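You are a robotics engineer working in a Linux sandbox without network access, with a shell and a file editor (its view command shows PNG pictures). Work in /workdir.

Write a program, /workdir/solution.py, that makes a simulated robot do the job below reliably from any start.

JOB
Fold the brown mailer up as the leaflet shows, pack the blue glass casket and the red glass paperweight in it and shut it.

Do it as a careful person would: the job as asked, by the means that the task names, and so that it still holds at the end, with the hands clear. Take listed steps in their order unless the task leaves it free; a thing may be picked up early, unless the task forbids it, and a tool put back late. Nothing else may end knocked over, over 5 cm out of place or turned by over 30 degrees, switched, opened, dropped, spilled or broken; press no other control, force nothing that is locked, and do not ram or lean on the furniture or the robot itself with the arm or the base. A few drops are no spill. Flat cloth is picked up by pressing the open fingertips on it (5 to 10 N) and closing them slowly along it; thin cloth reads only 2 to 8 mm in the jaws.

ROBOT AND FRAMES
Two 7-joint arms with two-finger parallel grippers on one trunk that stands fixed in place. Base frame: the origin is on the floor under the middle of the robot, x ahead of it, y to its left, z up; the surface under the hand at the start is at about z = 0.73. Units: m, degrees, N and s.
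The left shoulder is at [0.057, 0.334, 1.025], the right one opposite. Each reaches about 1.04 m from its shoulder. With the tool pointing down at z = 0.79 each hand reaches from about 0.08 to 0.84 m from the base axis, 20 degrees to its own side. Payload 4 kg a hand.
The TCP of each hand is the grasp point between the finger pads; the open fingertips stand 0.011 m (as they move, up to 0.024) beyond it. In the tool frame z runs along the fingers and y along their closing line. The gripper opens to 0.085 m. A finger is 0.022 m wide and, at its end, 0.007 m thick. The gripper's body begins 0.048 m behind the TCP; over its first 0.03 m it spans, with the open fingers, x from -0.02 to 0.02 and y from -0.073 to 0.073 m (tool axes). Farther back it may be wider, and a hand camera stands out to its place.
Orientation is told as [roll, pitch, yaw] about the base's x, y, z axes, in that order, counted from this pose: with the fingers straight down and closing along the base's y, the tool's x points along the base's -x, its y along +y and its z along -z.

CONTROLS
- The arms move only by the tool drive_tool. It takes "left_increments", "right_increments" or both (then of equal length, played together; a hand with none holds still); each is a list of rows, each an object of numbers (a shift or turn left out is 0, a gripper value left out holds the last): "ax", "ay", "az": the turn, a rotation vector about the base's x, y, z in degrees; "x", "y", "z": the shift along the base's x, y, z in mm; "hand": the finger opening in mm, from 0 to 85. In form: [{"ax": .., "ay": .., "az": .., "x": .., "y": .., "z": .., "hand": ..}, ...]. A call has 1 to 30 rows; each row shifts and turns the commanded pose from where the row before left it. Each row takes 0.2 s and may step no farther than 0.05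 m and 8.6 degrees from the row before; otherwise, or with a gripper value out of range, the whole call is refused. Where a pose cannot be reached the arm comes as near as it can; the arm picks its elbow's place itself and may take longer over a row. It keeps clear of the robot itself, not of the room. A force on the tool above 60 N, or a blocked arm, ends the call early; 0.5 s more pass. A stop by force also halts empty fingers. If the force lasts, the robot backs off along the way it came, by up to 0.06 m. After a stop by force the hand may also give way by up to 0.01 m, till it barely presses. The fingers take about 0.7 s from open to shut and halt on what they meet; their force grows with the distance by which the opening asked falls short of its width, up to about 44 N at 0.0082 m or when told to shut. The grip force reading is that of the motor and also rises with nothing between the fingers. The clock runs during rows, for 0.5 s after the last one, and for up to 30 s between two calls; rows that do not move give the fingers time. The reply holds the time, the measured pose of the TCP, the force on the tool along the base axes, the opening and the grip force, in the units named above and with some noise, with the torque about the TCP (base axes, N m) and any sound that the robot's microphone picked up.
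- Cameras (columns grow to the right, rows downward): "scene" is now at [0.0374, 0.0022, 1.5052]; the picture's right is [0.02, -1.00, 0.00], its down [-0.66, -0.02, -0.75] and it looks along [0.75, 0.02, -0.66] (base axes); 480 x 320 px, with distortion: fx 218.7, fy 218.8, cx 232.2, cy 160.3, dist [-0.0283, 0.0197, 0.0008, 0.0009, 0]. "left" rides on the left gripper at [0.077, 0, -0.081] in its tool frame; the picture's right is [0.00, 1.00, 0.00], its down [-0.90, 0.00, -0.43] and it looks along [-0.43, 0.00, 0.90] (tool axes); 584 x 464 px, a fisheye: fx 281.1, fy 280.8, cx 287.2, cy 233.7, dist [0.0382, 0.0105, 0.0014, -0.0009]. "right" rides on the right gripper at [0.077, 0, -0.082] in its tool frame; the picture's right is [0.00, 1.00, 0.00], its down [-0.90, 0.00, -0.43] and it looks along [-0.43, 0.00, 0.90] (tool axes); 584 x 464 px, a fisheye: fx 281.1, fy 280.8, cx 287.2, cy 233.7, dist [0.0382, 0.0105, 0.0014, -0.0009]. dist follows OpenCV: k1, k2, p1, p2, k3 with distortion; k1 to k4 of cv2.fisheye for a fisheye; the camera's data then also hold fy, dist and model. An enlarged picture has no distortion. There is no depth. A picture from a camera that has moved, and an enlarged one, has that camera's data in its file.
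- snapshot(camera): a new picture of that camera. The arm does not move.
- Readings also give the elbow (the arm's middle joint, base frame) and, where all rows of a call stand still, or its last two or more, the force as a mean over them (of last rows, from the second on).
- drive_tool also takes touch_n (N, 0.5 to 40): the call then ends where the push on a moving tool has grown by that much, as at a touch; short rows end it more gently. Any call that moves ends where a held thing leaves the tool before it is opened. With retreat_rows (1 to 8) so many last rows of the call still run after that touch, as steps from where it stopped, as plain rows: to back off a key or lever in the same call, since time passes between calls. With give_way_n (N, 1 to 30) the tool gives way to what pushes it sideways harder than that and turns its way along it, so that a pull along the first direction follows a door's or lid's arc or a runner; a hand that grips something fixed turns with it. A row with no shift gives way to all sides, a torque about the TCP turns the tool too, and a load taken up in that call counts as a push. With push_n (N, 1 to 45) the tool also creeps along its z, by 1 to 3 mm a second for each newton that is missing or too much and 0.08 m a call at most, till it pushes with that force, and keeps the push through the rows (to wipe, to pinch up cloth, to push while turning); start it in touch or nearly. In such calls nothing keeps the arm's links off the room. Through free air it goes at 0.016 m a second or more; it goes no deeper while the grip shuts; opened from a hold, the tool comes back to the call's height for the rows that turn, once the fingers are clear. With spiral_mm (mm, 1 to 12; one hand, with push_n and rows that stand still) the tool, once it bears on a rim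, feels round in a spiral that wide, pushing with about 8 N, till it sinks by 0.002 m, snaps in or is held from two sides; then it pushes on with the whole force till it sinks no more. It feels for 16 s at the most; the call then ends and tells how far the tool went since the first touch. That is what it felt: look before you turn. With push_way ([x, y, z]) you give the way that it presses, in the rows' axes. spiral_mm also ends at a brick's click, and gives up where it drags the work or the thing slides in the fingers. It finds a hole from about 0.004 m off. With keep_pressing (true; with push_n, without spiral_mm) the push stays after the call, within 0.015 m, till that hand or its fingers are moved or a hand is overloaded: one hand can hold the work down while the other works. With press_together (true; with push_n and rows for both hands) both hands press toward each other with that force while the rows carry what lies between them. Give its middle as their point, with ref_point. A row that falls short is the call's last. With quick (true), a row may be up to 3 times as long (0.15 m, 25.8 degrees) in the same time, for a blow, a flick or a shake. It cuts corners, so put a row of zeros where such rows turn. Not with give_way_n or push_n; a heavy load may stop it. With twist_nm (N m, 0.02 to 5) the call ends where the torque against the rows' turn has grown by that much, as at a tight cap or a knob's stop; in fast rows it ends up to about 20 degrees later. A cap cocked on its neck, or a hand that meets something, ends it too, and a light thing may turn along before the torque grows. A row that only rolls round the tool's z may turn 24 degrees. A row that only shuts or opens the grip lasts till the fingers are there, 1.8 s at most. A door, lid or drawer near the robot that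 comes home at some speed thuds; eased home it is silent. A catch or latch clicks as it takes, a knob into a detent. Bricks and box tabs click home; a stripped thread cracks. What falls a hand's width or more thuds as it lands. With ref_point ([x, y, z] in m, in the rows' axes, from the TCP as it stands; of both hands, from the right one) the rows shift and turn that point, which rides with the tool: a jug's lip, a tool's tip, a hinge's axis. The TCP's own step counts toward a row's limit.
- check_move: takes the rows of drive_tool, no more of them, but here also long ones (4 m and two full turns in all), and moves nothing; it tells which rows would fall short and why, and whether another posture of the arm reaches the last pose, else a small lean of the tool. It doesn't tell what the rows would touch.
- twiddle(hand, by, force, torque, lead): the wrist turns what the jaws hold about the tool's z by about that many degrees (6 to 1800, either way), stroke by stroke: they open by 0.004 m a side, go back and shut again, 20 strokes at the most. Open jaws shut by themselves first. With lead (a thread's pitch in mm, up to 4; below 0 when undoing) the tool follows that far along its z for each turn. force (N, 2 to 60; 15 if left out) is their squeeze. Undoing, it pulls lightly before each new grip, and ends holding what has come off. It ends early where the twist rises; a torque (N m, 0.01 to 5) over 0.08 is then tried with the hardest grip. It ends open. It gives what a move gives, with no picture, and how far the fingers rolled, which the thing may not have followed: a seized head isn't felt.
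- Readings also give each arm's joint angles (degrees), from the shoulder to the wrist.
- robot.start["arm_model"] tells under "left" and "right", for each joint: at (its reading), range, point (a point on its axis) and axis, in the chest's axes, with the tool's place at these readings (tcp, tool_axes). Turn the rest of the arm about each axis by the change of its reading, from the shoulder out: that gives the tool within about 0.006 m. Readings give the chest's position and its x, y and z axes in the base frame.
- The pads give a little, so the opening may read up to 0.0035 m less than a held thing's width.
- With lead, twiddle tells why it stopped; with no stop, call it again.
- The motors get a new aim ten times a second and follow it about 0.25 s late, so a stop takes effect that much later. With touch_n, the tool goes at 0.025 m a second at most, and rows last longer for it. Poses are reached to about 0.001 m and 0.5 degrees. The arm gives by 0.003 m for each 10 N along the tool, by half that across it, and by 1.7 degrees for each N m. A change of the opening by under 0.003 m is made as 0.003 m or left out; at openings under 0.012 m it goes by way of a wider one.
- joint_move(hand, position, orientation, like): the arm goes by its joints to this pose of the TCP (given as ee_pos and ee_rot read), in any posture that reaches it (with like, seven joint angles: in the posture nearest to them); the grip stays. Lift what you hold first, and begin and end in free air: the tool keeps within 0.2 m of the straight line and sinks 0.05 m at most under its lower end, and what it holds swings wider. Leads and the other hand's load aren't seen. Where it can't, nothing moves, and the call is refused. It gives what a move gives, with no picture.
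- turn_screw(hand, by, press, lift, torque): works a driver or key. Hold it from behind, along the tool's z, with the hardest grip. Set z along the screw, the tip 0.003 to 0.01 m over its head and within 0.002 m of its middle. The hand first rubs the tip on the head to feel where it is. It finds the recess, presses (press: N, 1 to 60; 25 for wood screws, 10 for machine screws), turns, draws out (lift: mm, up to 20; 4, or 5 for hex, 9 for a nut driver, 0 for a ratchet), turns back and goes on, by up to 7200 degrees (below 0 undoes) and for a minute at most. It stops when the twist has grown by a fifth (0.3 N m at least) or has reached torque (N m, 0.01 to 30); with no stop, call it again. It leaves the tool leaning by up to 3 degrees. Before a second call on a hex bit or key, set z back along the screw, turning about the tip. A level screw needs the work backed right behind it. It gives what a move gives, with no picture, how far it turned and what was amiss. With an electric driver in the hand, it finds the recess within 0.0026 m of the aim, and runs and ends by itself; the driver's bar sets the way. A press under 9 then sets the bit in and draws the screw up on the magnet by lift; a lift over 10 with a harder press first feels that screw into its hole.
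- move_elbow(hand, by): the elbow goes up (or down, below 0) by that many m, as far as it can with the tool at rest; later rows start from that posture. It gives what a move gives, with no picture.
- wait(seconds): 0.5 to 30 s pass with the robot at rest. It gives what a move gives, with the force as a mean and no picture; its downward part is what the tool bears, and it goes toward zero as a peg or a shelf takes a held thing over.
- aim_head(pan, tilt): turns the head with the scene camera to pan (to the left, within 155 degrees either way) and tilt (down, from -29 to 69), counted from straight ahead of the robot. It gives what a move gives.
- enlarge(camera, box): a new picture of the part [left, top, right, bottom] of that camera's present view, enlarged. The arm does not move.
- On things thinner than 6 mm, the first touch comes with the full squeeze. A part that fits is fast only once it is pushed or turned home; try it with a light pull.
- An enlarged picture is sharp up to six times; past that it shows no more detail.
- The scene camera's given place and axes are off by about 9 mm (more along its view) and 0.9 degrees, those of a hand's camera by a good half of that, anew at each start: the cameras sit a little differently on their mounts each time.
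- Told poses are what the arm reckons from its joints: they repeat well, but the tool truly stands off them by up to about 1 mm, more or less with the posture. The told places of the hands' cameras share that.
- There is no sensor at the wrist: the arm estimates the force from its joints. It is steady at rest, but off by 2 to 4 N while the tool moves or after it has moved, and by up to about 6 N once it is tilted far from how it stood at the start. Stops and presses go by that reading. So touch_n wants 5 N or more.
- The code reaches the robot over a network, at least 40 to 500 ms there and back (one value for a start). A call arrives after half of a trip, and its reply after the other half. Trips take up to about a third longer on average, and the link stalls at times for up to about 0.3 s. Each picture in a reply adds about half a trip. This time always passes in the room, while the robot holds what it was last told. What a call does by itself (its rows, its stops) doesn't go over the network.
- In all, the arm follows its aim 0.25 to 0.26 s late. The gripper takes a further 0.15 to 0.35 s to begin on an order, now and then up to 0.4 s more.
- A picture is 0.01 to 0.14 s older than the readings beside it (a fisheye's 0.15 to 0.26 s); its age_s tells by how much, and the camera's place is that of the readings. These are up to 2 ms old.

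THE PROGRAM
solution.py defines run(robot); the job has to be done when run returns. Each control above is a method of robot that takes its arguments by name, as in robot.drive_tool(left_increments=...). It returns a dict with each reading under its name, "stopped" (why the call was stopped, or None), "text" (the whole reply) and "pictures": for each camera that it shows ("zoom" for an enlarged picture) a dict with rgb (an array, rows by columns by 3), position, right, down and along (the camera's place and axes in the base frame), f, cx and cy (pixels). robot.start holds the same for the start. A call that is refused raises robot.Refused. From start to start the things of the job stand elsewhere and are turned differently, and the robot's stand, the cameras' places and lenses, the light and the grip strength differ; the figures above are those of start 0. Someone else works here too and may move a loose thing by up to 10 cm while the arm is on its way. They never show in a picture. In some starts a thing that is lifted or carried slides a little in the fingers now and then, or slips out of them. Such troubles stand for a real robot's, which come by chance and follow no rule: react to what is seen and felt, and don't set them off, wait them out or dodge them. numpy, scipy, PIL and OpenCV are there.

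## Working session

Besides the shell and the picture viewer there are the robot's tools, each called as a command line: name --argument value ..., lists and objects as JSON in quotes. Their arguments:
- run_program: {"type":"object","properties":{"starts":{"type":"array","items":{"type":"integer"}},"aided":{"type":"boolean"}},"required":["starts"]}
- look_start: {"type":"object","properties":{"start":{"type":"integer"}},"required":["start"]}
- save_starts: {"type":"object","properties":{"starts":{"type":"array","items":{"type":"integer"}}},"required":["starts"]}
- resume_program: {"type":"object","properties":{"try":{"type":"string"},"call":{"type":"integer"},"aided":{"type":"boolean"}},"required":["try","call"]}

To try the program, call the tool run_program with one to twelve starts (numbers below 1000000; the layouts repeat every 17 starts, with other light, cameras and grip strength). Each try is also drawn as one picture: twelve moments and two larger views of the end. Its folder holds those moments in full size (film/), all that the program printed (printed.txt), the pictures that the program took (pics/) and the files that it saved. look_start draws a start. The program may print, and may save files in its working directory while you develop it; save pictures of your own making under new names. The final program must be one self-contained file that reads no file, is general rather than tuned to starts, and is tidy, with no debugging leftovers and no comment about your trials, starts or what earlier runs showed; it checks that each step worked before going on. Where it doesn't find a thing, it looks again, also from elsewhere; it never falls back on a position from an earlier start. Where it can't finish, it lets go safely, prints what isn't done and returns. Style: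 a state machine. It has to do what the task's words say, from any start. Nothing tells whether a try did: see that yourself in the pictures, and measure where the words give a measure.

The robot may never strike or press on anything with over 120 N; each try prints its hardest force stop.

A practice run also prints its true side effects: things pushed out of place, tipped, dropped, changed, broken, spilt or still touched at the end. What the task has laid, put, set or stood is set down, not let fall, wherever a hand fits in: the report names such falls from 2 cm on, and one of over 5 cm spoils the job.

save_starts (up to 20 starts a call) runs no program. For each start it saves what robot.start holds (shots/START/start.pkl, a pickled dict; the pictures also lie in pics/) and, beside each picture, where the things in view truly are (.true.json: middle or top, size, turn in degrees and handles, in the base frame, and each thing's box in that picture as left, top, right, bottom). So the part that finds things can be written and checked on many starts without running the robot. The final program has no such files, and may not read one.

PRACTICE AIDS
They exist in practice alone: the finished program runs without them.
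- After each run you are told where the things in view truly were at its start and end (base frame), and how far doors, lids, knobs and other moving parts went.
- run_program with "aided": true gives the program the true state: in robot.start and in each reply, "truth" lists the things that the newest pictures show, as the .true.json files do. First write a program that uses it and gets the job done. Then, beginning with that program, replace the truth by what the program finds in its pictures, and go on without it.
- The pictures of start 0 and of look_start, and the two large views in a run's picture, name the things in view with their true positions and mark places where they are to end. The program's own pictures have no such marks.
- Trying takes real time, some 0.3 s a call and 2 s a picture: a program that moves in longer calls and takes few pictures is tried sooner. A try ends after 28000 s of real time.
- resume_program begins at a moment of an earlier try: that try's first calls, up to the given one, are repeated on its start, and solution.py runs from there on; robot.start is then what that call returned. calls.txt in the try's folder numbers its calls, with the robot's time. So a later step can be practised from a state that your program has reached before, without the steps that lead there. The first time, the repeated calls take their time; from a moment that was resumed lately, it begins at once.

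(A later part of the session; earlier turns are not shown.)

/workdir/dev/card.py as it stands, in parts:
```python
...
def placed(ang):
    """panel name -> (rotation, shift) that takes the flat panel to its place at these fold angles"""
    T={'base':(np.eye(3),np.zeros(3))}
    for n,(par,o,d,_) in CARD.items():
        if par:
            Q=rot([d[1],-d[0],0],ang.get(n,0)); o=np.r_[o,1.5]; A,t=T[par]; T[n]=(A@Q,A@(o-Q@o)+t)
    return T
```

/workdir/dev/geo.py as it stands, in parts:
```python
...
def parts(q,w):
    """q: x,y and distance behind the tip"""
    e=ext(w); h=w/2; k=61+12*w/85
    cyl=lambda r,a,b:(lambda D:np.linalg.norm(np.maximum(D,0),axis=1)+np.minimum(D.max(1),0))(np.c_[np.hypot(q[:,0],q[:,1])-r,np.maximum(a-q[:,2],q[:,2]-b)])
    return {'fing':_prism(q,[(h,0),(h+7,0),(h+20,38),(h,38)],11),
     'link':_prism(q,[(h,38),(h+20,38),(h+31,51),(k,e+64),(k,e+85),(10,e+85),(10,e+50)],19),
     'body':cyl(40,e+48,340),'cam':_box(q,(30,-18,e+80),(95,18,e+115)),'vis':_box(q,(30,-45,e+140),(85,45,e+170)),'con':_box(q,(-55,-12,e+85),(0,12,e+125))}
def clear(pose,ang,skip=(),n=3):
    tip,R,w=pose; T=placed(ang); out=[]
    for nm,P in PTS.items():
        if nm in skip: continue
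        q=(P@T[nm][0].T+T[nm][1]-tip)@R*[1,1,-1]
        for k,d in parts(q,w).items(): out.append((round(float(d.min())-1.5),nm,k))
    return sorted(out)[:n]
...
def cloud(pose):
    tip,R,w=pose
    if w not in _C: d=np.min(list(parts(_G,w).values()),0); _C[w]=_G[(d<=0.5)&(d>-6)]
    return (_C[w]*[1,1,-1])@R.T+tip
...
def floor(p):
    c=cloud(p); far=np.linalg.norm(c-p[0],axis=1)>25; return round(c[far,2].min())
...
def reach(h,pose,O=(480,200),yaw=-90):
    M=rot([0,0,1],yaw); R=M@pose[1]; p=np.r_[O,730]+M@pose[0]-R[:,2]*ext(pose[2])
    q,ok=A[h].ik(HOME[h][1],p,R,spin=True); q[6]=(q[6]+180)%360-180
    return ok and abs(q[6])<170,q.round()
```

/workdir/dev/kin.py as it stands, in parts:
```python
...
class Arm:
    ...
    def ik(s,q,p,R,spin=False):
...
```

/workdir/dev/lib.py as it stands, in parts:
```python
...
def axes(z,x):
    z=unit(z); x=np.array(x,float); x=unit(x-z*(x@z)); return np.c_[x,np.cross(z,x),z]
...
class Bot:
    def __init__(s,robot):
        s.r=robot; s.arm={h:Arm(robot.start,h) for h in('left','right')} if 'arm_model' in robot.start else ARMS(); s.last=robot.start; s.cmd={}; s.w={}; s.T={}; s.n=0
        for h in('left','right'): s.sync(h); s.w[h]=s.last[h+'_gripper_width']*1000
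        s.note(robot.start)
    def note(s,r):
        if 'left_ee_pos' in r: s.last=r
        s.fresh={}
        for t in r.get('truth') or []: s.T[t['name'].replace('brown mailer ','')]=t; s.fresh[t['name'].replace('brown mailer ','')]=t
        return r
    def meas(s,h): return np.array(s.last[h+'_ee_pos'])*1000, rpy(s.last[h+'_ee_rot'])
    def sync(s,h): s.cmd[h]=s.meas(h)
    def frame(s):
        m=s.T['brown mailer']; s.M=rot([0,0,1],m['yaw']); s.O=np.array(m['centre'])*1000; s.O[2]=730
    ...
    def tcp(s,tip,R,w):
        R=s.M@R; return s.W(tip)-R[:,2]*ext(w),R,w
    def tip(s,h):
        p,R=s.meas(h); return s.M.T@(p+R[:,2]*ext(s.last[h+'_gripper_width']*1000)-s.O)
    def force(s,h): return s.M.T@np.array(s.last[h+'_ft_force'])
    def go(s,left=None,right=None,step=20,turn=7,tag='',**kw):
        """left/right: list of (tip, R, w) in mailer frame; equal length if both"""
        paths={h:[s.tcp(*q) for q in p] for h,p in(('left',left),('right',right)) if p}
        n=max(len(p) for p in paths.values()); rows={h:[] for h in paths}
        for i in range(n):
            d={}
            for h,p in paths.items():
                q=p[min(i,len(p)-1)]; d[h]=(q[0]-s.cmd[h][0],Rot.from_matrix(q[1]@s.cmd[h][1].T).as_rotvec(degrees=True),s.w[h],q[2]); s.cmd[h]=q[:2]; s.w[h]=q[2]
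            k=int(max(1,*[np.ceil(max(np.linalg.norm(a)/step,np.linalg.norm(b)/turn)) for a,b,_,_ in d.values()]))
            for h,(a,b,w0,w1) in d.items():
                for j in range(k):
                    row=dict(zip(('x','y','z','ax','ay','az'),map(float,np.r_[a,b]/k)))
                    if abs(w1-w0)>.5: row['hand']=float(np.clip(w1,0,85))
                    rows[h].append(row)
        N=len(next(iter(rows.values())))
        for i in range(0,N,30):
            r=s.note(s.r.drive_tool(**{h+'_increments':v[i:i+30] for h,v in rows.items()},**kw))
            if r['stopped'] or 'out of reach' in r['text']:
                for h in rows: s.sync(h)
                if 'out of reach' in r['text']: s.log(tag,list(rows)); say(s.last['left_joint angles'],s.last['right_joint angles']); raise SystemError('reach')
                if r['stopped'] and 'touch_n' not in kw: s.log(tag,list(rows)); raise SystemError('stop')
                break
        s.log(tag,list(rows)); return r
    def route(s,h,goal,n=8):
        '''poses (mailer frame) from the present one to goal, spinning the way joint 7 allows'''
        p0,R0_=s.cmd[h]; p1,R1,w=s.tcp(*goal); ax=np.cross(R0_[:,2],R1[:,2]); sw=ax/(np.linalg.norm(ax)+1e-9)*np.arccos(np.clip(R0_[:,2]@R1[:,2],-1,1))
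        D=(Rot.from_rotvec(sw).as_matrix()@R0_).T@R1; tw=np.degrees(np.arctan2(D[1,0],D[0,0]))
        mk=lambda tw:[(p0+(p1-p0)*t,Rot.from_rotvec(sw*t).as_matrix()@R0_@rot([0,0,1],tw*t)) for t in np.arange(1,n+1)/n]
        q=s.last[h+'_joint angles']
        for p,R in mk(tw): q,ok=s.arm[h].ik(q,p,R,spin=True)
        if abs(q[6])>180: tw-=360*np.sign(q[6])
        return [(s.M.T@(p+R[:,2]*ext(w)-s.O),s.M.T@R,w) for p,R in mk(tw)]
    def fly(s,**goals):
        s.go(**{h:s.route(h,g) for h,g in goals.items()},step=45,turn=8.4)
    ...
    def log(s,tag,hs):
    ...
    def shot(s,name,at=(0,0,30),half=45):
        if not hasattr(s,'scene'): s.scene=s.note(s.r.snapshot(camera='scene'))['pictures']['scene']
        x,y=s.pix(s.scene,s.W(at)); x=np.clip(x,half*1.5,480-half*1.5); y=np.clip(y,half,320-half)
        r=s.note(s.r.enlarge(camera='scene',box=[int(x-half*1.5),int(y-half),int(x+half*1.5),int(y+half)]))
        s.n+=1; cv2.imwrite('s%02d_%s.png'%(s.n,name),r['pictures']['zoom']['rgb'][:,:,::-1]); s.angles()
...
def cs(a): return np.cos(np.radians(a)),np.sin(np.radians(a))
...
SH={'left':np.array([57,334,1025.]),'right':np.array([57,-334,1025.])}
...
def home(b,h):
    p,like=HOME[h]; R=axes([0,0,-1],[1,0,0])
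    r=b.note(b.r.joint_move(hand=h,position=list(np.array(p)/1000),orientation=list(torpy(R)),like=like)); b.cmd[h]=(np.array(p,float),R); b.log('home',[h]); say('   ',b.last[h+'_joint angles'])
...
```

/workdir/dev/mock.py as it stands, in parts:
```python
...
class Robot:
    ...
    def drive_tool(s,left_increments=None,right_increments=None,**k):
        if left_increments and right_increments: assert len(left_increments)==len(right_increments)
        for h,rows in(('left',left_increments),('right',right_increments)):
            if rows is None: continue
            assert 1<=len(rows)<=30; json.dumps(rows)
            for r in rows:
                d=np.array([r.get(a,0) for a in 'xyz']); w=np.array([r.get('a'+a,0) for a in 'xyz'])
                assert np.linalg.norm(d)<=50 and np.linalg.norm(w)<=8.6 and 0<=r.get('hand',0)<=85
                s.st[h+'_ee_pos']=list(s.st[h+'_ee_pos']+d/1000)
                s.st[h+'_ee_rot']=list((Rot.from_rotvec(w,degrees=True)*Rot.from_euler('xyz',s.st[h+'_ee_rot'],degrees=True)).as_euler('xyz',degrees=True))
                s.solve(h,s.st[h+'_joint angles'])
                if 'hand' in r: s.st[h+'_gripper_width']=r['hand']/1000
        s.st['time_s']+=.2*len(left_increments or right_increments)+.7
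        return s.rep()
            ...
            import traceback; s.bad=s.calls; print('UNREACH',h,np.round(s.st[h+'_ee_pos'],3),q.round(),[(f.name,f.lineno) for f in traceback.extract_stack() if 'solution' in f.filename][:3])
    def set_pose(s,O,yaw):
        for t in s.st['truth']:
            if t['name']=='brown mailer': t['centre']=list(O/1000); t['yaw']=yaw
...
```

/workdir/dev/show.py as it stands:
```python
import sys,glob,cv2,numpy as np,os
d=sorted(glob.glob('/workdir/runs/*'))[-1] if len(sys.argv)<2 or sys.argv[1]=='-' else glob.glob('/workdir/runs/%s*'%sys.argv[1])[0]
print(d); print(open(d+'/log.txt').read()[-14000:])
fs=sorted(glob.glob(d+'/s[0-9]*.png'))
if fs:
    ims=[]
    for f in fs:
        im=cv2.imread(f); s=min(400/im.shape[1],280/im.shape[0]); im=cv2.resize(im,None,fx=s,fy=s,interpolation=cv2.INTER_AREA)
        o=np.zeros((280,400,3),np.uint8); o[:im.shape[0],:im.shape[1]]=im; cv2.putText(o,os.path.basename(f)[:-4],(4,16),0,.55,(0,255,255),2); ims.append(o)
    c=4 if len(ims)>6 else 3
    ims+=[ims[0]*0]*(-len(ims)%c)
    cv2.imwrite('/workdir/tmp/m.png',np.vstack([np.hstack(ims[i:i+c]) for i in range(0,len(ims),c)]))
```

```bash
cd /workdir/dev
python3 - <<'EOF'
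import re
s=open('lib.py').read()
s=s.replace("""        paths={h:[s.tcp(*q) for q in p] for h,p in(('left',left),('right',right)) if p}
""","""        if hasattr(type(s.r),'check'): s.r.check(s,tag,left=left,right=right)
        paths={h:[s.tcp(*q[:3]) for q in p] for h,p in(('left',left),('right',right)) if p}
""")
s=s.replace("s.T={}; s.n=0","s.T={}; s.n=0; s.ang={}")
s=s.replace("p1,R1,w=s.tcp(*goal)","p1,R1,w=s.tcp(*goal[:3])")
open('lib.py','w').write(s)
s=open('mock.py').read()
s=s.replace("    def set_pose(","""    def check(s,b,tag,**paths):
        if not hasattr(s,'G'): s.G={}; exec(open('/workdir/dev/geo.py').read(),s.G)
        G=s.G; now={h:(b.M.T@(b.cmd[h][0]+b.cmd[h][1][:,2]*G['ext'](b.w[h])-b.O),b.M.T@b.cmd[h][1],b.w[h]) for h in paths}; worst={}
        for i in range(max(len(p or []) for p in paths.values())):
            for h,p in paths.items():
                if not p: continue
                q=p[min(i,len(p)-1)]; now[h]=(np.array(q[0],float),q[1],round(q[2])); ang={**b.ang,**(q[3] if len(q)>3 else {})}
                if now[h][0][2]>330: continue
                for d,nm,k in G['clear'](now[h],ang,n=12):
                    if d<(-3 if k=='fing' else 3): worst[h,nm,k]=min(worst.get((h,nm,k),(99,)),(d,i))
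                f=G['floor'](now[h])
                if f<5: worst[h,'table','']=min(worst.get((h,'table',''),(99,)),(f,i))
            d=G['hands'](now['left'],now['right'])
            if d<12: worst['hands','','']=min(worst.get(('hands','',''),(99,)),(d,i))
        if worst:
            import traceback; f=[f for f in traceback.extract_stack() if 'solution' in f.filename][1]
            print('CLEAR',f.name,tag,' '.join('%s:%s/%s=%d@%d'%(h[0],n,k,*v) for (h,n,k),v in worst.items()))
    def set_pose(""")
s=s.replace("        s.st['time_s']+=","""        for h,rows in(('left',left_increments),('right',right_increments)):
            if rows and k.get('push_n') and s.st[h+'_ee_pos'][2]>.75 and not getattr(s,'pressed',0): pass
        s.st['time_s']+=""")
open('mock.py','w').write(s)
EOF
cat > mk.sh <<'EOF'
#!/bin/bash
cd /workdir/dev; cat kin.py lib.py card.py $(for a in "$@"; do echo $a.py; done) > /workdir/solution.py; python3 -m py_compile /workdir/solution.py
python3 /workdir/dev/mock.py 2>&1 | tail -${N:-25}
EOF
cp ops.py ops_old.py
cat > ops.py <<'EOF'
HAND={1:'right',-1:'left'}; SIDE={'right':1,'left':-1}; LR={1:'R',-1:'L'}
DOWN=[0,0,-1]; UP=[0,0,1]
def tilted(az,lean,cam):
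    """hand whose wrist lies toward azimuth az (deg from +u), leaning by lean; camera toward cam"""
    c,s=cs(lean); ca,sa=cs(az); return axes([-s*ca,-s*sa,-c],cam)
def mirror(s,R): D=np.diag([s,1,1.]); return D@R@np.diag([1.,s,1])
def low(R): return 11*abs(R[2,0])+7*abs(R[2,1])
def on(panel,uv,ang,R,gap=0):
    """closed fingertips against the outer face of a panel at its flat coordinates uv"""
    A,t=placed(ang)[panel]; n=-A[:,2]; p=A@np.r_[uv,0.]+t+n*(11*abs(R[:,0]@n)+7*abs(R[:,1]@n)+gap)
    p[2]=max(p[2],low(R)+1); return p,R,0,ang
def shift(pose,d): return (np.array(pose[0])+d,)+tuple(pose[1:])
def park(b,*hs,z=260):
    """straight up, then aside"""
    up={};to={}
    for h in hs:
        t=b.tip(h); R=b.M.T@b.cmd[h][1]
        up[h]=[([t[0],t[1],max(z,t[2])],R,b.w[h])]
        p=np.array([430,b.O[1]-SIDE[h]*290,730+z]); to[h]=[(b.M.T@(p-b.O),b.M.T@axes(DOWN,[1,0,0]),b.w[h])]
    b.go(**up,step=45,tag='up'); b.fly(**{h:to[h][0] for h in hs})
def hold(b,h,at,R,n=26,z=200,brace=(0,0),w=0,via=(0,0)):
    P=lambda z,d=(0,0):([at[0]+d[0],at[1]+d[1],z+low(R)],R,w)
    b.fly(**{h:P(z,via)}); b.go(**{h:[P(70,np.array(via)*.3),P(30),P(6)]},step=45,tag='to hold')
    b.note(b.r.drive_tool(**{h+'_increments':[{'x':0}]*8},push_n=n,push_way=DOWN,keep_pressing=True)); b.sync(h); b.log('hold',[h])
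    d=b.M@np.r_[(b.force(h)[:2]-brace)/1.3,0]/3
    b.note(b.r.drive_tool(**{h+'_increments':[{'x':d[0],'y':d[1]}]*3+[{'x':0}]*3},push_n=n,push_way=DOWN,keep_pressing=True)); b.sync(h); b.log('brace',[h]); b.frame()
def unhold(b,h):
    t=b.tip(h); R=b.M.T@b.meas(h)[1]; b.sync(h)
    b.go(**{h:[(t+[0,0,20],R,b.w[h])]},step=10)
class Flap:
    """finger poses for a flap of length r whose hinge is at point o (on the table), lying out along unit vector d"""
    def __init__(s,name,o,d,r,cam): s.name=name; s.o=np.r_[o,0.]; s.d=np.r_[d,0.]; s.r=r; s.cam=cam
    def nose(s,out,z,lean=0):
        """leading bottom corner of the finger at (out, z); lean>0: hand leans over the flap"""
        c,sn=cs(lean); R=axes(s.d*sn+[0,0,-c],s.d*s.cam)
        return s.o+s.d*(out+11*c)+[0,0,z+11*sn],R,0
    def at(s,a,bite,lap=0,lean=0):
        c,sn=cs(a)
        if a<=90: p=s.nose(s.r*c+1.5*sn-bite*c**.5,-.5+s.r*sn-lap,lean)
        else: p=s.nose((s.r-lap)*c+1.5*sn,1.5+(s.r-lap)*sn-1.5*c,lean)
        return p+({s.name:a},)
def dwell(b,t=7): b.note(b.r.wait(seconds=t)); b.log('dwell',[])
def MOCK(b): return 'solve' in dir(type(b.r))
def pry(b,h,F,z=200):
    r=F.r
    b.fly(**{h:F.nose(r+10,z,10)}); b.go(**{h:[F.nose(r+10,20,10),F.nose(r+10,-1,10)]},step=40,turn=8.4,tag='down')
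    b.go(**{h:[F.nose(r-1,-1,10)]+[F.at(a,9,0,10) for a in (0,2,5,9,14,20,27,35)]},step=8,tag='pry')
    b.go(**{h:[F.nose(r+8,r*.55,10),F.nose(r+8,0)]},step=15,tag='again')
    b.go(**{h:[F.nose(r-2,0)]+[F.at(a,6,10) for a in (9,14,20,27,35,45)]},step=8,tag='45')
def wing_set(b,to=68):
    b.frame(); F=Flap('wingL',(-77,190),(-1,0),58,1)
    hold(b,'right',(25,188),tilted(-40,28,[.6,.8,0]),brace=(4,0))
    pry(b,'left',F)
    b.go(left=[F.at(55,5,10),F.at(to,4,11)],step=8,tag='set'); dwell(b,4)
    b.go(left=[F.at(50,2,10),F.at(35,-4,5),F.nose(70,70)],step=15,tag='off'); b.ang['wingL']=35
    unhold(b,'right')
def under(a):
    A=[0,20,35,50,70,95,120,150]; f=lambda v:np.interp(a,A,v)
    R=tilted(f([180,180,176,170,160,155,160,170]),f([65,65,65,63,60,58,52,48]),UP); u=f([-118,-102,-70,-62,-62,-62,-62,-62])
    return on('wingL' if u<-77 else 'lid',(u,f([182,172,150,135,124,118,114,112])),{'back':a,'wingL':35},R)
def back_wall(b,over=148):
    hold(b,'right',(0,-5),tilted(-30,25,[.5,.86,0]) if 0 else tilted(-30,25,[0,-1,0]),z=90,brace=(0,-2))
    p=under(0); b.fly(left=shift(p,[-60,0,70])); b.go(left=[shift(p,[-45,0,0]),shift(p,[-5,0,0])],step=15,tag='under')
    for a in (20,35,55,75,95): b.go(left=[under(a-15),under(a-10),under(a-5),under(a)],step=12,tag='to%d'%a)
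    dwell(b,4)
    b.go(left=[under(a) for a in (85,75,65,55,45)],step=20,tag='back'); b.ang['back']=54
    unhold(b,'right')
    b.go(right=[([20,-10,110],b.M.T@b.cmd['right'][1],0)],step=40)
    hold(b,'right',(165,0),tilted(0,25,[1,0,0]),z=110,w=66,brace=(0,-2))
    for a in (75,95,115,135,over): b.go(left=[under(a-15),under(a-10),under(a-5),under(a)],step=15,tag='to%d'%a)
    dwell(b)
    b.go(left=[under(a) for a in (135,120,105,90,75)],step=20,tag='back'); b.ang['back']=87
    b.go(left=[shift(under(75),[-110,25,40])[:3]],step=40,tag='off')
    unhold(b,'right'); park(b,'left','right',z=280)
def front_wall(b,over=149):
    b.frame(); F=Flap('front',(-42,-56.5),(0,-1),68,-1)
    hold(b,'right',(50,26),tilted(-25,25,[0,-1,0]),n=24,brace=(0,4),via=(30,-30))
    pry(b,'left',F)
    b.go(left=[F.at(55,5,10),F.at(65,5,11),F.at(77,5,13),F.at(90,0,16)],step=8,tag='90')
    b.go(left=[F.at(a,0,16) for a in (105,120,135,over)],step=8,tag='over'); dwell(b)
    b.go(left=[F.at(a,0,16) for a in (135,120,105,90,75)]+[F.nose(35,90)],step=12,tag='off'); b.ang['front']=87
    unhold(b,'right'); park(b,'left','right')
EOF
cat > e13.py <<'EOF'
def run(robot):
    b=Bot(robot); b.frame()
    for h in SH: home(b,h)
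    wing_set(b); back_wall(b); b.shot('back',(0,50,80),60)
    front_wall(b); b.shot('front',(0,50,80),60)
EOF
./mk.sh ops e13
```

```text
CLEAR wing_set 45 l:wingL/fing=-6@1
CLEAR wing_set set l:wingL/fing=-4@0
UNREACH right [0.6 0.2 0.8] [  57.   58.   30.   72.  -52.   35. -173.] [('run', 268), ('back_wall', 244), ('hold', 205)]
UNREACH right [0.6 0.2 0.8] [  77.   70.   72.   78.  -88.   60. -173.] [('run', 268), ('back_wall', 244), ('hold', 205)]
UNREACH right [0.5 0.2 0.8] [  85.   59.   64.   87.  -77.   54. -173.] [('run', 268), ('back_wall', 244), ('hold', 205)]
UNREACH right [0.5 0.2 0.8] [  87.   62.   68.   88.  -82.   56. -173.] [('run', 268), ('back_wall', 244), ('hold', 205)]
UNREACH right [0.5 0.2 0.8] [  81.   62.   51.   89.  -82.   42. -173.] [('run', 268), ('back_wall', 244), ('hold', 206)]
UNREACH right [0.5 0.2 0.8] [  81.   62.   51.   89.  -82.   42. -173.] [('run', 268), ('back_wall', 244), ('hold', 208)]
CLEAR back_wall to35 l:wingL/link=-7@3 l:wingL/body=-6@3 l:lid/fing=-4@3 l:wingL/fing=-4@3
CLEAR back_wall to55 l:wingL/body=-9@1 l:wingL/link=-8@0 l:lid/fing=-6@2 l:wingL/fing=-6@1
CLEAR back_wall to75 l:wingL/link=-5@0 l:lid/fing=-4@0 l:wingL/fing=-4@0 l:wingL/body=-2@0
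CLEAR back_wall back l:wingL/link=-8@4 l:lid/fing=-5@3 l:wingL/fing=-6@4 l:wingL/body=-9@4
UNREACH right [0.5 0.2 0.8] [  82.   62.   54.   89.  -82.   44. -173.] [('run', 268), ('back_wall', 249), ('unhold', 211)]
UNREACH right [0.5 0.2 0.8] [  85.   61.   62.   90.  -82.   51. -173.] [('run', 268), ('back_wall', 250), ('go', 81)]
UNREACH right [0.4 0.2 0.9] [  85.   54.   63.   92.  -74.   52. -173.] [('run', 268), ('back_wall', 251), ('hold', 205)]
CLEAR back_wall to75 l:wingL/link=-5@0 l:lid/fing=-4@0 l:wingL/fing=-4@0 l:wingL/body=-2@0
CLEAR back_wall back l:wingL/link=1@4
UNREACH left [0.6 0.4 0.9] [-31.  80. -28.  28. -17. 115. 127.] [('run', 268), ('back_wall', 256), ('park', 202)]
UNREACH left [0.6 0.4 1. ] [-32.  70. -41.  20. -12. 115. 107.] [('run', 268), ('back_wall', 256), ('park', 202)]
CLEAR front_wall to hold r:wingR/con=0@2
CLEAR front_wall 45 l:front/fing=-7@1
CLEAR front_wall 90 l:front/fing=-4@0
CLEAR front_wall over l:lid/cam=-9@3 l:tuck/cam=1@2 h:/=11@3
CLEAR front_wall off l:lid/cam=-1@0 l:tuck/cam=1@0
mock ok 66 calls 135 s
```

```bash
cd /workdir/dev; python3 - <<'EOF'
s=open('ops.py').read()
s=s.replace("tilted(-30,25,[.5,.86,0]) if 0 else tilted(-30,25,[0,-1,0])","tilted(-30,25,[-1,0,0])")
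s=s.replace("f([180,180,176,170,160,155,160,170])","f([180,175,166,160,157,157,162,170])")
s=s.replace("""    b.go(left=[shift(under(75),[-110,25,40])[:3]],step=40,tag='off')
    unhold(b,'right'); park(b,'left','right',z=280)""","""    p=shift(under(75),[-110,5,30]); b.go(left=[p[:3],(p[0]+[-40,-60,80],tilted(180,20,[1,0,0]),0)],step=40,tag='off')
    unhold(b,'right'); park(b,'left','right',z=200)""")
s=s.replace("hold(b,'right',(50,26),tilted(-25,25,[0,-1,0]),n=24,brace=(0,4),via=(30,-30))","hold(b,'right',(50,26),tilted(-30,28,[-1,-.35,0]),n=24,brace=(0,4),via=(30,-30))")
s=s.replace("b.go(left=[F.at(a,0,16) for a in (105,120,135,over)],step=8,tag='over'); dwell(b)\n    b.go(left=[F.at(a,0,16) for a in (135,120,105,90,75)]","at=lambda a:F.at(a,0,16,np.interp(a,[90,140],[0,-16]))\n    b.go(left=[at(a) for a in (105,120,135,over)],step=8,tag='over'); dwell(b)\n    b.go(left=[at(a) for a in (135,120,105,90,75)]")
s=s.replace("""        c,sn=cs(lean); R=axes(s.d*sn+[0,0,-c],s.d*s.cam)
        return s.o+s.d*(out+11*c)+[0,0,z+11*sn],R,0""","""        c,sn=cs(lean); R=axes(s.d*sn+[0,0,-c],s.d*s.cam)
        return s.o+s.d*(out+11*c)+[0,0,z+11*sn],R,0""")
open('ops.py','w').write(s)
EOF
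./mk.sh ops e13
```

```text
CLEAR back_wall to55 l:wingL/body=-6@0 l:lid/fing=-4@0 l:wingL/fing=-4@0 l:wingL/link=-4@0
CLEAR back_wall to75 l:wingL/link=-2@0
CLEAR back_wall back l:wingL/link=-3@3 l:lid/fing=-4@3 l:wingL/body=-4@4 l:wingL/fing=-4@4
UNREACH right [0.5 0.1 0.9] [ 10.  58. -67.  94.  70.  47. 173.] [('run', 269), ('back_wall', 251), ('hold', 205)]
UNREACH right [0.5 0.1 0.9] [  4.  79. -96.  96.  91.  73. 173.] [('run', 269), ('back_wall', 251), ('hold', 205)]
UNREACH right [0.5 0.  0.9] [ -9.  71. -87. 100.  73.  59. 173.] [('run', 269), ('back_wall', 251), ('hold', 205)]
UNREACH right [0.5 0.  0.8] [ -8.  71. -79. 102.  74.  51. 173.] [('run', 269), ('back_wall', 251), ('hold', 205)]
UNREACH right [0.5 0.  0.8] [ -5.  70. -65. 103.  76.  38. 173.] [('run', 269), ('back_wall', 251), ('hold', 206)]
UNREACH right [0.5 0.  0.8] [ -5.  70. -66. 103.  76.  38. 173.] [('run', 269), ('back_wall', 251), ('hold', 208)]
CLEAR back_wall to75 l:wingL/link=-2@0
CLEAR back_wall back l:wingL/link=2@4
UNREACH right [0.5 0.  0.8] [ -6.  70. -68. 103.  76.  41. 173.] [('run', 269), ('back_wall', 256), ('unhold', 211)]
UNREACH right [0.5 0.  0.8] [ -8.  71. -79. 102.  74.  51. 173.] [('run', 269), ('back_wall', 256), ('park', 202)]
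UNREACH right [0.5 0.  0.9] [  -5.   79. -112.   94.   80.   87.  173.] [('run', 269), ('back_wall', 256), ('park', 202)]
UNREACH right [ 0.4 -0.1  0.9] [  -5.   72. -108.   93.   70.  101.  173.] [('run', 269), ('back_wall', 256), ('park', 202)]
UNREACH right [ 0.4 -0.1  0.9] [  10.   84. -125.   73.   78.  115.  173.] [('run', 270), ('front_wall', 259), ('hold', 205)]
UNREACH right [0.4 0.  1. ] [   1.   67. -102.   94.   78.   87.  173.] [('run', 270), ('front_wall', 259), ('hold', 205)]
UNREACH right [0.5 0.1 1. ] [   7.   73. -106.   95.   92.   86.  173.] [('run', 270), ('front_wall', 259), ('hold', 205)]
CLEAR front_wall to hold r:wingR/link=-4@2 r:lid/link=-3@2
CLEAR front_wall 45 l:front/fing=-7@1
CLEAR front_wall 90 l:front/fing=-4@0 h:/=1@3
CLEAR front_wall over h:/=-5@3
CLEAR front_wall off h:/=-4@0
CLEAR front_wall  r:wingR/link=-1@0 r:lid/link=1@0
mock ok 69 calls 152 s
```

```bash
cd /workdir/dev; python3 - <<'EOF'
s=open('lib.py').read()
s=s.replace("""        q=s.last[h+'_joint angles']
        for p,R in mk(tw): q,ok=s.arm[h].ik(q,p,R,spin=True)
        if abs(q[6])>180: tw-=360*np.sign(q[6])
""","""        def wound(tw):
            q=s.last[h+'_joint angles']
            for p,R in mk(tw): q,ok=s.arm[h].ik(q,p,R,spin=True)
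            return abs(q[6])
        if wound(tw)>150: tw=min((tw,tw-360*np.sign(tw)),key=wound)
""")
open('lib.py','w').write(s)
EOF
cat >> geo.py <<'EOF'
def search(h,cands,angs,others,skip=('base',),top=12,Os=((450,200),(550,200))):
    res=[]; OC=[cloud(o[:3]) for o in others]
    for key,p in cands:
        c=min(clear(p,a,skip=skip,n=1)[0] for a in angs)
        if c[0]<-2: continue
        d=min([round(float(np.min(list(parts((q-p[0])@p[1]*[1,1,-1],p[2]).values())))) for q in OC]+[99])
        res.append((min(c[0],d*.6),key,c,d,p))
    n=0
    for r in sorted(res,key=lambda r:-r[0]):
        rs=[reach(h,r[4],O) for O in Os]
        if all(x[0] for x in rs) and floor(r[4])>5:
            print(r[1:4],[int(x[1][6]) for x in rs]); n+=1
            if n>=top: break
EOF
cat > t1.py <<'EOF'
exec(open('/workdir/dev/geo.py').read())
F=Flap('front',(-52,-56.5),(0,-1),68,-1)
W=[F.at(a,0,16,np.interp(a,[90,140],[0,-16])) for a in (90,120,149)]
C=[]
for u,v in((55,22),(65,22),(55,30),(70,28)):
 for az in(-50,-30,-15):
  for L in(25,33,40):
   for ca in(180,200,150,20,-120):
    R=tilted(az,L,[*cs(ca),0]); C.append(((u,v,az,L,ca),(np.array([u,v,3+low(R)]),R,0)))
search('right',C,[{'back':89,'wingL':35,'front':a} for a in(100,149)],W,skip=('base','outerR'))
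EOF
time python3 t1.py
```

```text
real	0m4.431s
user	0m4.554s
sys	0m0.068s
```

```bash
cd /workdir/dev; sed -i 's/if c\[0\]<-2: continue/if c[0]<cut: continue/; s/top=12,Os/top=12,cut=-2,Os/' geo.py; cat > t1.py <<'EOF'
exec(open('/workdir/dev/geo.py').read())
F=Flap('front',(-52,-56.5),(0,-1),68,-1)
W=[F.at(a,0,16,np.interp(a,[90,140],[0,-16])) for a in (90,120,149)]
C=[]
for u,v in((55,22),(55,30),(70,32),(50,38)):
 for az in(-50,-30,-15,0):
  for L in(15,25,33):
   for ca in(180,200,150,20,0,-120):
    R=tilted(az,L,[*cs(ca),0]); C.append(((u,v,az,L,ca),(np.array([u,v,3+low(R)]),R,0)))
search('right',C,[{'back':89,'wingL':35,'front':a} for a in(100,149)],W,skip=('base','outerR'),cut=-20)
EOF
time python3 t1.py
```

```text
((55, 22, -30, 15, -120), (-3, 'front', 'fing'), 10) [72, 88]
((55, 30, -50, 15, -120), (-3, 'wingR', 'con'), 2) [66, 82]
((70, 32, -30, 25, -120), (-3, 'fearR', 'link'), 41) [61, 81]
((55, 22, -50, 15, -120), (-4, 'front', 'fing'), 6) [65, 81]
((55, 22, -50, 25, -120), (-4, 'fearR', 'link'), 12) [41, 64]
((70, 32, -50, 15, -120), (-4, 'wingR', 'con'), 13) [66, 83]
((70, 32, -50, 25, -120), (-4, 'fearR', 'link'), 27) [43, 66]
((70, 32, -30, 33, 150), (-4, 'fearR', 'link'), 63) [11, 20]
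((70, 32, -15, 33, -120), (-4, 'wingR', 'body'), 65) [72, 92]
((55, 22, -15, 25, -120), (-5, 'wingR', 'con'), 34) [75, 92]
((55, 30, -50, 25, -120), (-5, 'front', 'link'), 12) [43, 66]
((55, 30, -30, 25, -120), (-5, 'front', 'link'), 26) [60, 81]
real	0m10.160s
user	0m10.293s
sys	0m0.044s
```

```bash
cd /workdir/dev; python3 - <<'EOF'
s=open('ops.py').read()
i=s.index('def back_wall(')
s=s[:i]+'''def walls_up(b):
    hold(b,'right',(18,10),tilted(-30,27,[-.5,1,0]),z=90,brace=(0,4))
    F=Flap('front',(-40,-56.5),(0,-1),68,-1); pry(b,'left',F,z=130)
    b.go(left=[F.at(55,5,10),F.at(65,5,11),F.at(77,5,13),F.at(90,0,16)],step=8,tag='90'); dwell(b,3)
    b.go(left=[F.at(75,0,16),F.at(55,0,14),F.nose(55,100)],step=15,tag='off'); b.ang['front']=50
    rebrace(b,'right',(0,-2))
    p=under(0); b.fly(left=shift(p,[-80,-60,110])[:3]); b.go(left=[shift(p,[-60,0,40]),shift(p,[-45,0,0]),shift(p,[-5,0,0])],step=25,tag='under')
    for a in (20,35,55,75,90): b.go(left=[under(a-15),under(a-10),under(a-5),under(a)],step=12,tag='to%d'%a)
    dwell(b,3)
    b.go(left=[under(a) for a in (80,70,60,50,42)],step=20,tag='back'); b.ang['back']=52
    unhold(b,'right')
    b.go(right=[([30,0,110],b.M.T@b.cmd['right'][1],0)],step=40)
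def walls_set(b,over=148):
    hold(b,'right',(165,0),tilted(0,25,[1,0,0]),z=110,w=66,brace=(0,-2))
    for a in (75,95,115,135,over): b.go(left=[under(a-15),under(a-10),under(a-5),under(a)],step=15,tag='to%d'%a)
    dwell(b)
    b.go(left=[under(a) for a in (135,120,105,90,75)],step=20,tag='back'); b.ang['back']=87
    p=shift(under(75),[-110,5,30]); b.go(left=[p[:3],(p[0]+[-40,-60,60],tilted(180,20,[1,0,0]),0)],step=40,tag='off')
    rebrace(b,'right',(0,2))
    F=Flap('front',(30,-56.5),(0,-1),68,-1); at=lambda a:F.at(a,0,16,np.interp(a,[90,140],[0,-16]))
    b.fly(left=shift(F.nose(70,130),[-150,0,0])); b.go(left=[F.nose(70,110),F.nose(62,42)],step=40,tag='down')
    for a in (90,120,over): b.go(left=[at(a-24),at(a-12),at(a)],step=10,tag='to%d'%a)
    dwell(b)
    b.go(left=[at(a) for a in (135,120,105,90,75)]+[F.nose(35,90)],step=12,tag='off'); b.ang['front']=87
    unhold(b,'right'); park(b,'left','right',z=200)
'''
s=s.replace("""    d=b.M@np.r_[(b.force(h)[:2]-brace)/1.3,0]/3
    b.note(b.r.drive_tool(**{h+'_increments':[{'x':d[0],'y':d[1]}]*3+[{'x':0}]*3},push_n=n,push_way=DOWN,keep_pressing=True)); b.sync(h); b.log('brace',[h]); b.frame()
""","""    rebrace(b,h,brace,n)
def rebrace(b,h,brace,n=26):
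    d=b.M@np.r_[(b.force(h)[:2]-brace)/1.3,0]/3
    b.note(b.r.drive_tool(**{h+'_increments':[{'x':d[0],'y':d[1]}]*3+[{'x':0}]*3},push_n=n,push_way=DOWN,keep_pressing=True)); b.sync(h); b.log('brace',[h]); b.frame()
""")
s=s.replace("""b.ang['wingL']=35
    unhold(b,'right')""","""b.ang['wingL']=35
    unhold(b,'right'); b.go(left=[F.nose(150,130)],step=45)""")
open('ops.py','w').write(s)
EOF
cat > e13.py <<'EOF'
def run(robot):
    b=Bot(robot); b.frame()
    for h in SH: home(b,h)
    wing_set(b); walls_up(b); walls_set(b); b.shot('walls',(0,50,80),60)
EOF
./mk.sh ops e13
```

```text
CLEAR wing_set 45 l:wingL/fing=-6@1
CLEAR wing_set set l:wingL/fing=-4@0
CLEAR walls_up 45 l:front/fing=-7@1
CLEAR walls_up 90 l:front/fing=-4@0 h:/=4@3
CLEAR walls_up to35 l:wingL/link=-4@3 l:wingL/body=-6@3
CLEAR walls_up to55 l:wingL/body=-6@0 l:lid/fing=-4@0 l:wingL/fing=-4@0 l:wingL/link=-4@0
CLEAR walls_up to75 l:wingL/link=-2@0
CLEAR walls_up to90 l:wingL/link=2@0
CLEAR walls_up back l:wingL/link=-4@3 l:lid/fing=-4@3 l:wingL/fing=-4@3 l:wingL/body=-5@4
CLEAR walls_set to75 l:wingL/link=-2@0
CLEAR walls_set back l:wingL/link=2@4
mock ok 65 calls 119 s
```

```bash
cd /workdir/dev; sed -i "s/F=Flap('front',(-40,-56.5)/F=Flap('front',(-50,-56.5)/" ops.py; ./mk.sh ops e13 | grep -v wingL
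```

```text
CLEAR walls_up 45 l:front/fing=-7@1
CLEAR walls_up 90 l:front/fing=-4@0 h:/=10@3
mock ok 65 calls 119 s
```

run_program --starts '[5]' --aided true

```text
start 5: the program crashed; ended at 164 s after 61 calls; force stops 0; side effects: none; picture: runs/027_start5/film.png
truly, at the start (base frame, m): brown mailer middle [0.465, 0.213, 0.731], turned -93.0 degrees; blue glass casket middle [0.581, -0.246, 0.752], turned -134.0 degrees; brown mailer inside top [0.469, 0.213, 0.733], turned -93.0 degrees; red glass paperweight middle [0.513, -0.166, 0.75], turned 124.0 degrees; brown mailer left back ear middle [0.561, 0.318, 0.731], turned to 0.0 degrees (shut 90.0, open 0.0); brown mailer left wall top middle [0.475, 0.373, 0.731], turned to 0.0 degrees (shut 90.0, open 0.0); brown mailer left lid wing middle [0.65, 0.304, 0.731], turned to 0.0 degrees (shut 90.0, open 0.0); brown mailer left inner wall middle [0.477, 0.409, 0.731], turned to 0.0 degrees (shut 90.0, open 0.0); brown mailer left outer wall middle [0.473, 0.335, 0.731], turned to -0.0 degrees (shut 90.0, open 0.0); brown mailer back wall middle [0.556, 0.208, 0.731], turned to -0.0 degrees (shut 90.0, open 0.0); brown mailer lid middle [0.645, 0.202, 0.731], turned to -0.0 degrees (shut 90.0, open 0.0); brown mailer left front ear middle [0.383, 0.328, 0.731], turned to -0.0 degrees (shut 90.0, open 0.0); brown mailer tuck flap middle [0.729, 0.197, 0.731], turned to -0.0 degrees (shut 90.0, open 0.0); brown mailer right inner wall middle [0.454, 0.017, 0.731], turned to 0.0 degrees (shut 90.0, open 0.0); order board middle [0.552, -0.212, 0.735], turned -140.0 degrees; brown mailer front wall middle [0.375, 0.218, 0.731], turned to 0.0 degrees (shut 90.0, open 0.0)
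truly, at the end (base frame, m): brown mailer middle [0.453, 0.209, 0.732], turned -95.0 degrees; blue glass casket middle [0.581, -0.246, 0.752], turned -134.0 degrees; brown mailer inside top [0.457, 0.209, 0.733], turned -95.0 degrees; red glass paperweight middle [0.513, -0.166, 0.75], turned 124.0 degrees; brown mailer right wall top middle [0.439, 0.05, 0.732], turned to -0.2 degrees (shut 90.0, open 0.0); brown mailer right inner wall middle [0.436, 0.013, 0.732], turned to 0.2 degrees (shut 90.0, open 0.0); brown mailer right outer wall middle [0.442, 0.087, 0.732], turned to 0.0 degrees (shut 90.0, open 0.0); brown mailer right front ear middle [0.382, 0.105, 0.764], turned to -4.0 degrees (shut 90.0, open 0.0); brown mailer front wall middle [0.393, 0.214, 0.765], turned to 84.6 degrees (shut 90.0, open 0.0); brown mailer right back ear middle [0.532, 0.092, 0.732], turned to 0.2 degrees (shut 90.0, open 0.0); brown mailer left front ear middle [0.401, 0.324, 0.764], turned to -4.0 degrees (shut 90.0, open 0.0); brown mailer right lid wing middle [0.623, 0.092, 0.732], turned to 0.2 degrees (shut 90.0, open 0.0); brown mailer back wall middle [0.543, 0.201, 0.732], turned to 0.0 degrees (shut 90.0, open 0.0); brown mailer left outer wall middle [0.463, 0.331, 0.732], turned to 0.0 degrees (shut 90.0, open 0.0); brown mailer left wall top middle [0.466, 0.368, 0.732], turned to -0.0 degrees (shut 90.0, open 0.0); brown mailer lid middle [0.632, 0.194, 0.732], turned to 0.0 degrees (shut 90.0, open 0.0)
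truly, parts that move: brown mailer left back ear turns from 90 (shut) to 0 (open) degrees: 0 at the start, 0 to 0.3 on the way, 0.3 at the end; brown mailer left wall top turns from 90 (shut) to 0 (open) degrees: 0 at the start, 0 to 0 on the way, -0 at the end; brown mailer left lid wing turns from 90 (shut) to 0 (open) degrees: 0 at the start, 0 to 99.6 on the way, 49.1 at the end; brown mailer left inner wall turns from 90 (shut) to 0 (open) degrees: 0 at the start, 0 to 0 on the way, 0 at the end; brown mailer left outer wall turns from 90 (shut) to 0 (open) degrees: -0 at the start, -0 to 0.3 on the way, 0 at the end; brown mailer back wall turns from 90 (shut) to 0 (open) degrees: -0 at the start, -0 to 4.3 on the way, 0 at the end; brown mailer lid turns from 90 (shut) to 0 (open) degrees: -0 at the start, -0.1 to 2.4 on the way, 0 at the end; brown mailer left front ear turns from 90 (shut) to 0 (open) degrees: -0 at the start, -16 to -0 on the way, -4 at the end
Traceback (most recent call last):
  File "solution.py", line 275, in run
    wing_set(b); walls_up(b); walls_set(b); b.shot('walls',(0,50,80),60)
                              ~~~~~~~~~^^^
  File "solution.py", line 271, in walls_set
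    unhold(b,'right'); park(b,'left','right',z=200)
    ~~~~~~^^^^^^^^^^^
  File "solution.py", line 215, in unhold
    b.go(**{h:[(t+[0,0,20],R,b.w[h])]},step=10)
    ~~~~^^^^^^^^^^^^^^^^^^^^^^^^^^^^^^^^^^^^^^^
  File "solution.py", line 85, in go
    if r['stopped'] and 'touch_n' not in kw: s.log(tag,list(rows)); raise SystemError('stop')
                                                                    ^^^^^^^^^^^^^^^^^^^^^^^^^
SystemError: stop
```

```bash
cd /workdir; python3 dev/show.py | sed 's/| r F[^]]*]//' | cut -c1-170
```

```text
/workdir/runs/027_start5
home       t=9 | l tip[-204.   -55.7  258.7] F[-1.8  1.   0.8]        M[0. 0. 1.] -93 0
    [-21.2, 11.9, -8.4, 102.3, 1.8, 66.0, 12.4]
home       t=17 | r tip[534.1 -16.8 259.2] F[-0.6 -1.1  2.1]        M[0. 0. 1.] -93 0
    [-1.9, 10.4, -4.1, 103.9, 0.9, 65.9, -2.4]
to hold    t=23 | r tip[ 25.1 188.3  10.1] F[ 0.2 -0.3  0.6]        M[0. 0. 1.] -93 0
hold       t=26 | r tip[ 21.9 191.8   3.1] F[ 6.5 -7.4 25.1]        M[-3.2  3.8  2. ] -93 0
brace      t=27 | r tip[ 21.9 191.9   3.2] F[ 3.2 -0.2 24.9]        M[-3.2  3.8  2. ] -93 0
down       t=33 | l tip[-155.8  189.5    1.3] F[-1.1 -0.7  5.7]         M[0. 0. 2.] -93 0
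pry        t=36 | l tip[-135.2  189.4   36.1] F[-9.2  0.1  3. ] ERR[-6.8 -0.6  1.3]        llw=36 M[0. 0. 2.] -93 0
again      t=38 | l tip[-153.   189.6   -0. ] F[-1.3  0.5  0.7]        llw=13 M[0. 0. 2.] -93 0
45         t=40 | l tip[-127.3  189.3   30.7] F[-3.9  0.2  1.7]        llw=48 M[0. 0. 2.] -93 0
set        t=43 | l tip[-109.4  189.5   41.8] F[-4.1 -0.5  0.8]        llw=69 M[0. 0. 2.] -93 0
dwell      t=48        llw=69 M[0. 0. 2.] -93 0
off        t=50 | l tip[-158.6  189.6   69.1] F[0.7 0.1 0.2]        llw=38 M[0. 0. 2.] -93 0
to hold    t=56 | r tip[21.4  3.5  6.3] F[ 8.1 -6.1 31. ] ERR[ 2.8 -6.9 -5.5]        M[  1.7 -12.9   1. ] -94 0
hold       t=58 | r tip[21.3  3.6  6.4] F[ 6.2 -4.5 26.3]        M[  1.7 -12.9   1. ] -93 0
brace      t=60 | r tip[21.4  3.6  6.6] F[ 0.6  2.6 25.2]        M[  1.7 -12.9   1. ] -94 0
down       t=66 | l tip[ -49.8 -145.6    1.4] F[-0.1  0.7  9.1]         M[0. 0. 1.] -94 0
pry        t=70 | l tip[ -49.6 -115.6   40.2] F[-0.8 -0.6 -0.1]        fw=7 row=0 M[-0.1  2.   1. ] -94 0
again      t=72 | l tip[ -49.4 -143.3   -0.4] F[-1.  -0.6  2.4]        fw=7 row=0 M[-0.1  2.   1. ] -94 0
45         t=75 | l tip[ -49.7 -116.9   36.6] F[-0.1 -8.7  2.6] ERR[ 0.4 -5.  -1. ]        fw=41 M[-0.1  2.   1. ] -95 0
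90         t=77 | l tip[-49.9 -70.4  51. ] F[ 0.4 -4.4  2.1]        fw=87 M[-0.1  2.   1. ] -95 0
dwell      t=81        fw=88 M[-0.1  2.   1. ] -95 0
off        t=84 | l tip[ -49.1 -122.5  100.2] F[-0.6  0.5 -0.7]        fw=48 M[-0.1  2.   1. ] -95 0
brace      t=86 | r tip[19.4 17.2  6.6] F[-1.  -0.1 24.8]       fw=48 M[-0.1  2.   1. ] -95 0
under      t=92 | l tip[-122.8  181.2   14.8] F[-1.1 -1.3  0.1]        fw=48 llw=38 M[0. 0. 1.] -95 0
to20       t=94 | l tip[-105.5  163.4   44.5] F[-1.3 -2.3 -1.4]        bw=4 fw=48 llw=63 lid=2 M[0. 0. 1.] -95 0
to35       t=95 | l tip[-71.  140.8  44. ] F[-4.9 -1.4  0.3]        fw=48 llw=100 M[0. 0. 1.] -95 0
to55       t=97 | l tip[-62.8 110.2  55.1] F[-0.6 -1.5  0.7]        fw=48 llw=49 M[0. 0. 1.] -95 0
to75       t=98 | l tip[-62.3  85.   62.4] F[-0.9 -0.8 -0.3]        fw=48 llw=49 M[0. 0. 1.] -95 0
to90       t=100 | l tip[-62.1  65.8  63.6] F[-1.8  0.5  0.2]        fw=48 llw=49 M[0. 0. 1.] -95 0
dwell      t=104        fw=48 llw=49 M[0. 0. 1.] -95 0
back       t=106 | l tip[-66.9 130.1  48.2] F[-1.2 -2.8 -0.3]        fw=48 llw=49 M[0. 0. 1.] -95 0
to hold    t=113 | r tip[171.1  -5.2   6.2] F[ 3.4 -3.  30.5] ERR[ 5.6 -4.9 -7. ]       llw=49 riw=1 rwt=-1 M[ 4.4 -4.6  2. ] -95 0
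hold       t=116 | r tip[171.1  -4.9   6.5] F[ 0.5 -2.7 25.5]       llw=49 riw=1 rwt=-1 M[ 4.4 -4.6  2. ] -95 0
brace      t=118 | r tip[171.2  -5.2   6.5] F[ 0.8 -2.  26.3]       llw=49 riw=1 rwt=-1 M[ 4.4 -4.6  2. ] -95 0
to75       t=120 | l tip[-62.9  84.5  63. ] F[-1.1 -0.9 -1.6]        llw=49 riw=1 rwt=-1 M[-0.1  1.   2. ] -95 0
to95       t=121 | l tip[-63.   60.1  63.5] F[-1.4 -1.2 -0.4]        llw=49 riw=1 rwt=-1 M[-0.1  1.   2. ] -95 0
to115      t=123 | l tip[-62.9  38.8  58. ] F[-0.8 -0.3  0.1]        llw=49 riw=1 rwt=-1 M[-0.1  1.   2. ] -95 0
to135      t=124 | l tip[-62.9  24.   49.7] F[-1.  -1.2 -0.5]        fw=48 riw=1 rwt=-1 M[-0.1  1.   2. ] -95 0
to148      t=126 | l tip[-62.7  14.1  41.1] F[-1.7 -1.6  1.5]        fw=48 riw=1 rwt=-1 M[-0.1  1.   2. ] -95 0
dwell      t=134        fw=48 riw=1 rwt=-1 M[-0.1  1.   2. ] -95 0
back       t=135 | l tip[-63.1  84.7  63.1] F[-1.8 -1.6  0. ]        llw=49 riw=1 rwt=-1 M[-0.1  1.   2. ] -95 0
off        t=138 | l tip[-213.    29.9  152.4] F[-0.5  0.7  0.1]        fw=48 riw=1 rwt=-1 M[-0.1  1.   2. ] -95 0
brace      t=140 | r tip[166.6  -1.2   6.4] F[-0.8 -1.  26.8]       fw=48 riw=1 rwt=-1 M[-0.1  1.   2. ] -95 0
down       t=146 | l tip[  29.1 -129.7   42.5] F[-1.   0.2  1.6]        fw=48 riw=1 rwt=-1 M[0. 0. 2.] -95 0
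to90       t=149 | l tip[ 28.5 -69.1  51.7] F[-1.  -3.3  0.6]        fw=90 riw=1 rwt=-1 M[0. 0. 2.] -95 0
to120      t=150 | l tip[ 28.6 -42.7  46. ] F[-2.9 -3.2  2.1]        fw=119 riw=1 rwt=-1 M[0. 0. 2.] -95 0
to148      t=152 | l tip[ 28.2 -26.3  32.6] F[-1.8 -8.1 15.2] ERR[-1.8 -2.7  5.3]        fw=140 lfe=-6 rfe=-6 riw=1 rwt=-1 M[0. 0. 1.] -95 0
dwell      t=160 | l F[-0.7 -5.3  9.2]        fw=144 lfe=-16 rfe=-16 riw=1 rwt=-1 M[0. 0. 1.] -95 0
off        t=163 | l tip[  28.3 -102.4   90.4] F[-1.1  0.7 -0.8]        fw=85 lfe=-4 rfe=-4 riw=1 rwt=-1 M[0. 0. 2.] -95 0
           t=164 | r tip[170.5  -6.6  12.4] F[ 0.5 -1.8  0.7] STOP in row 3 (right hand): the held thing left the tool; the commanded pose is now the measured one       f
```

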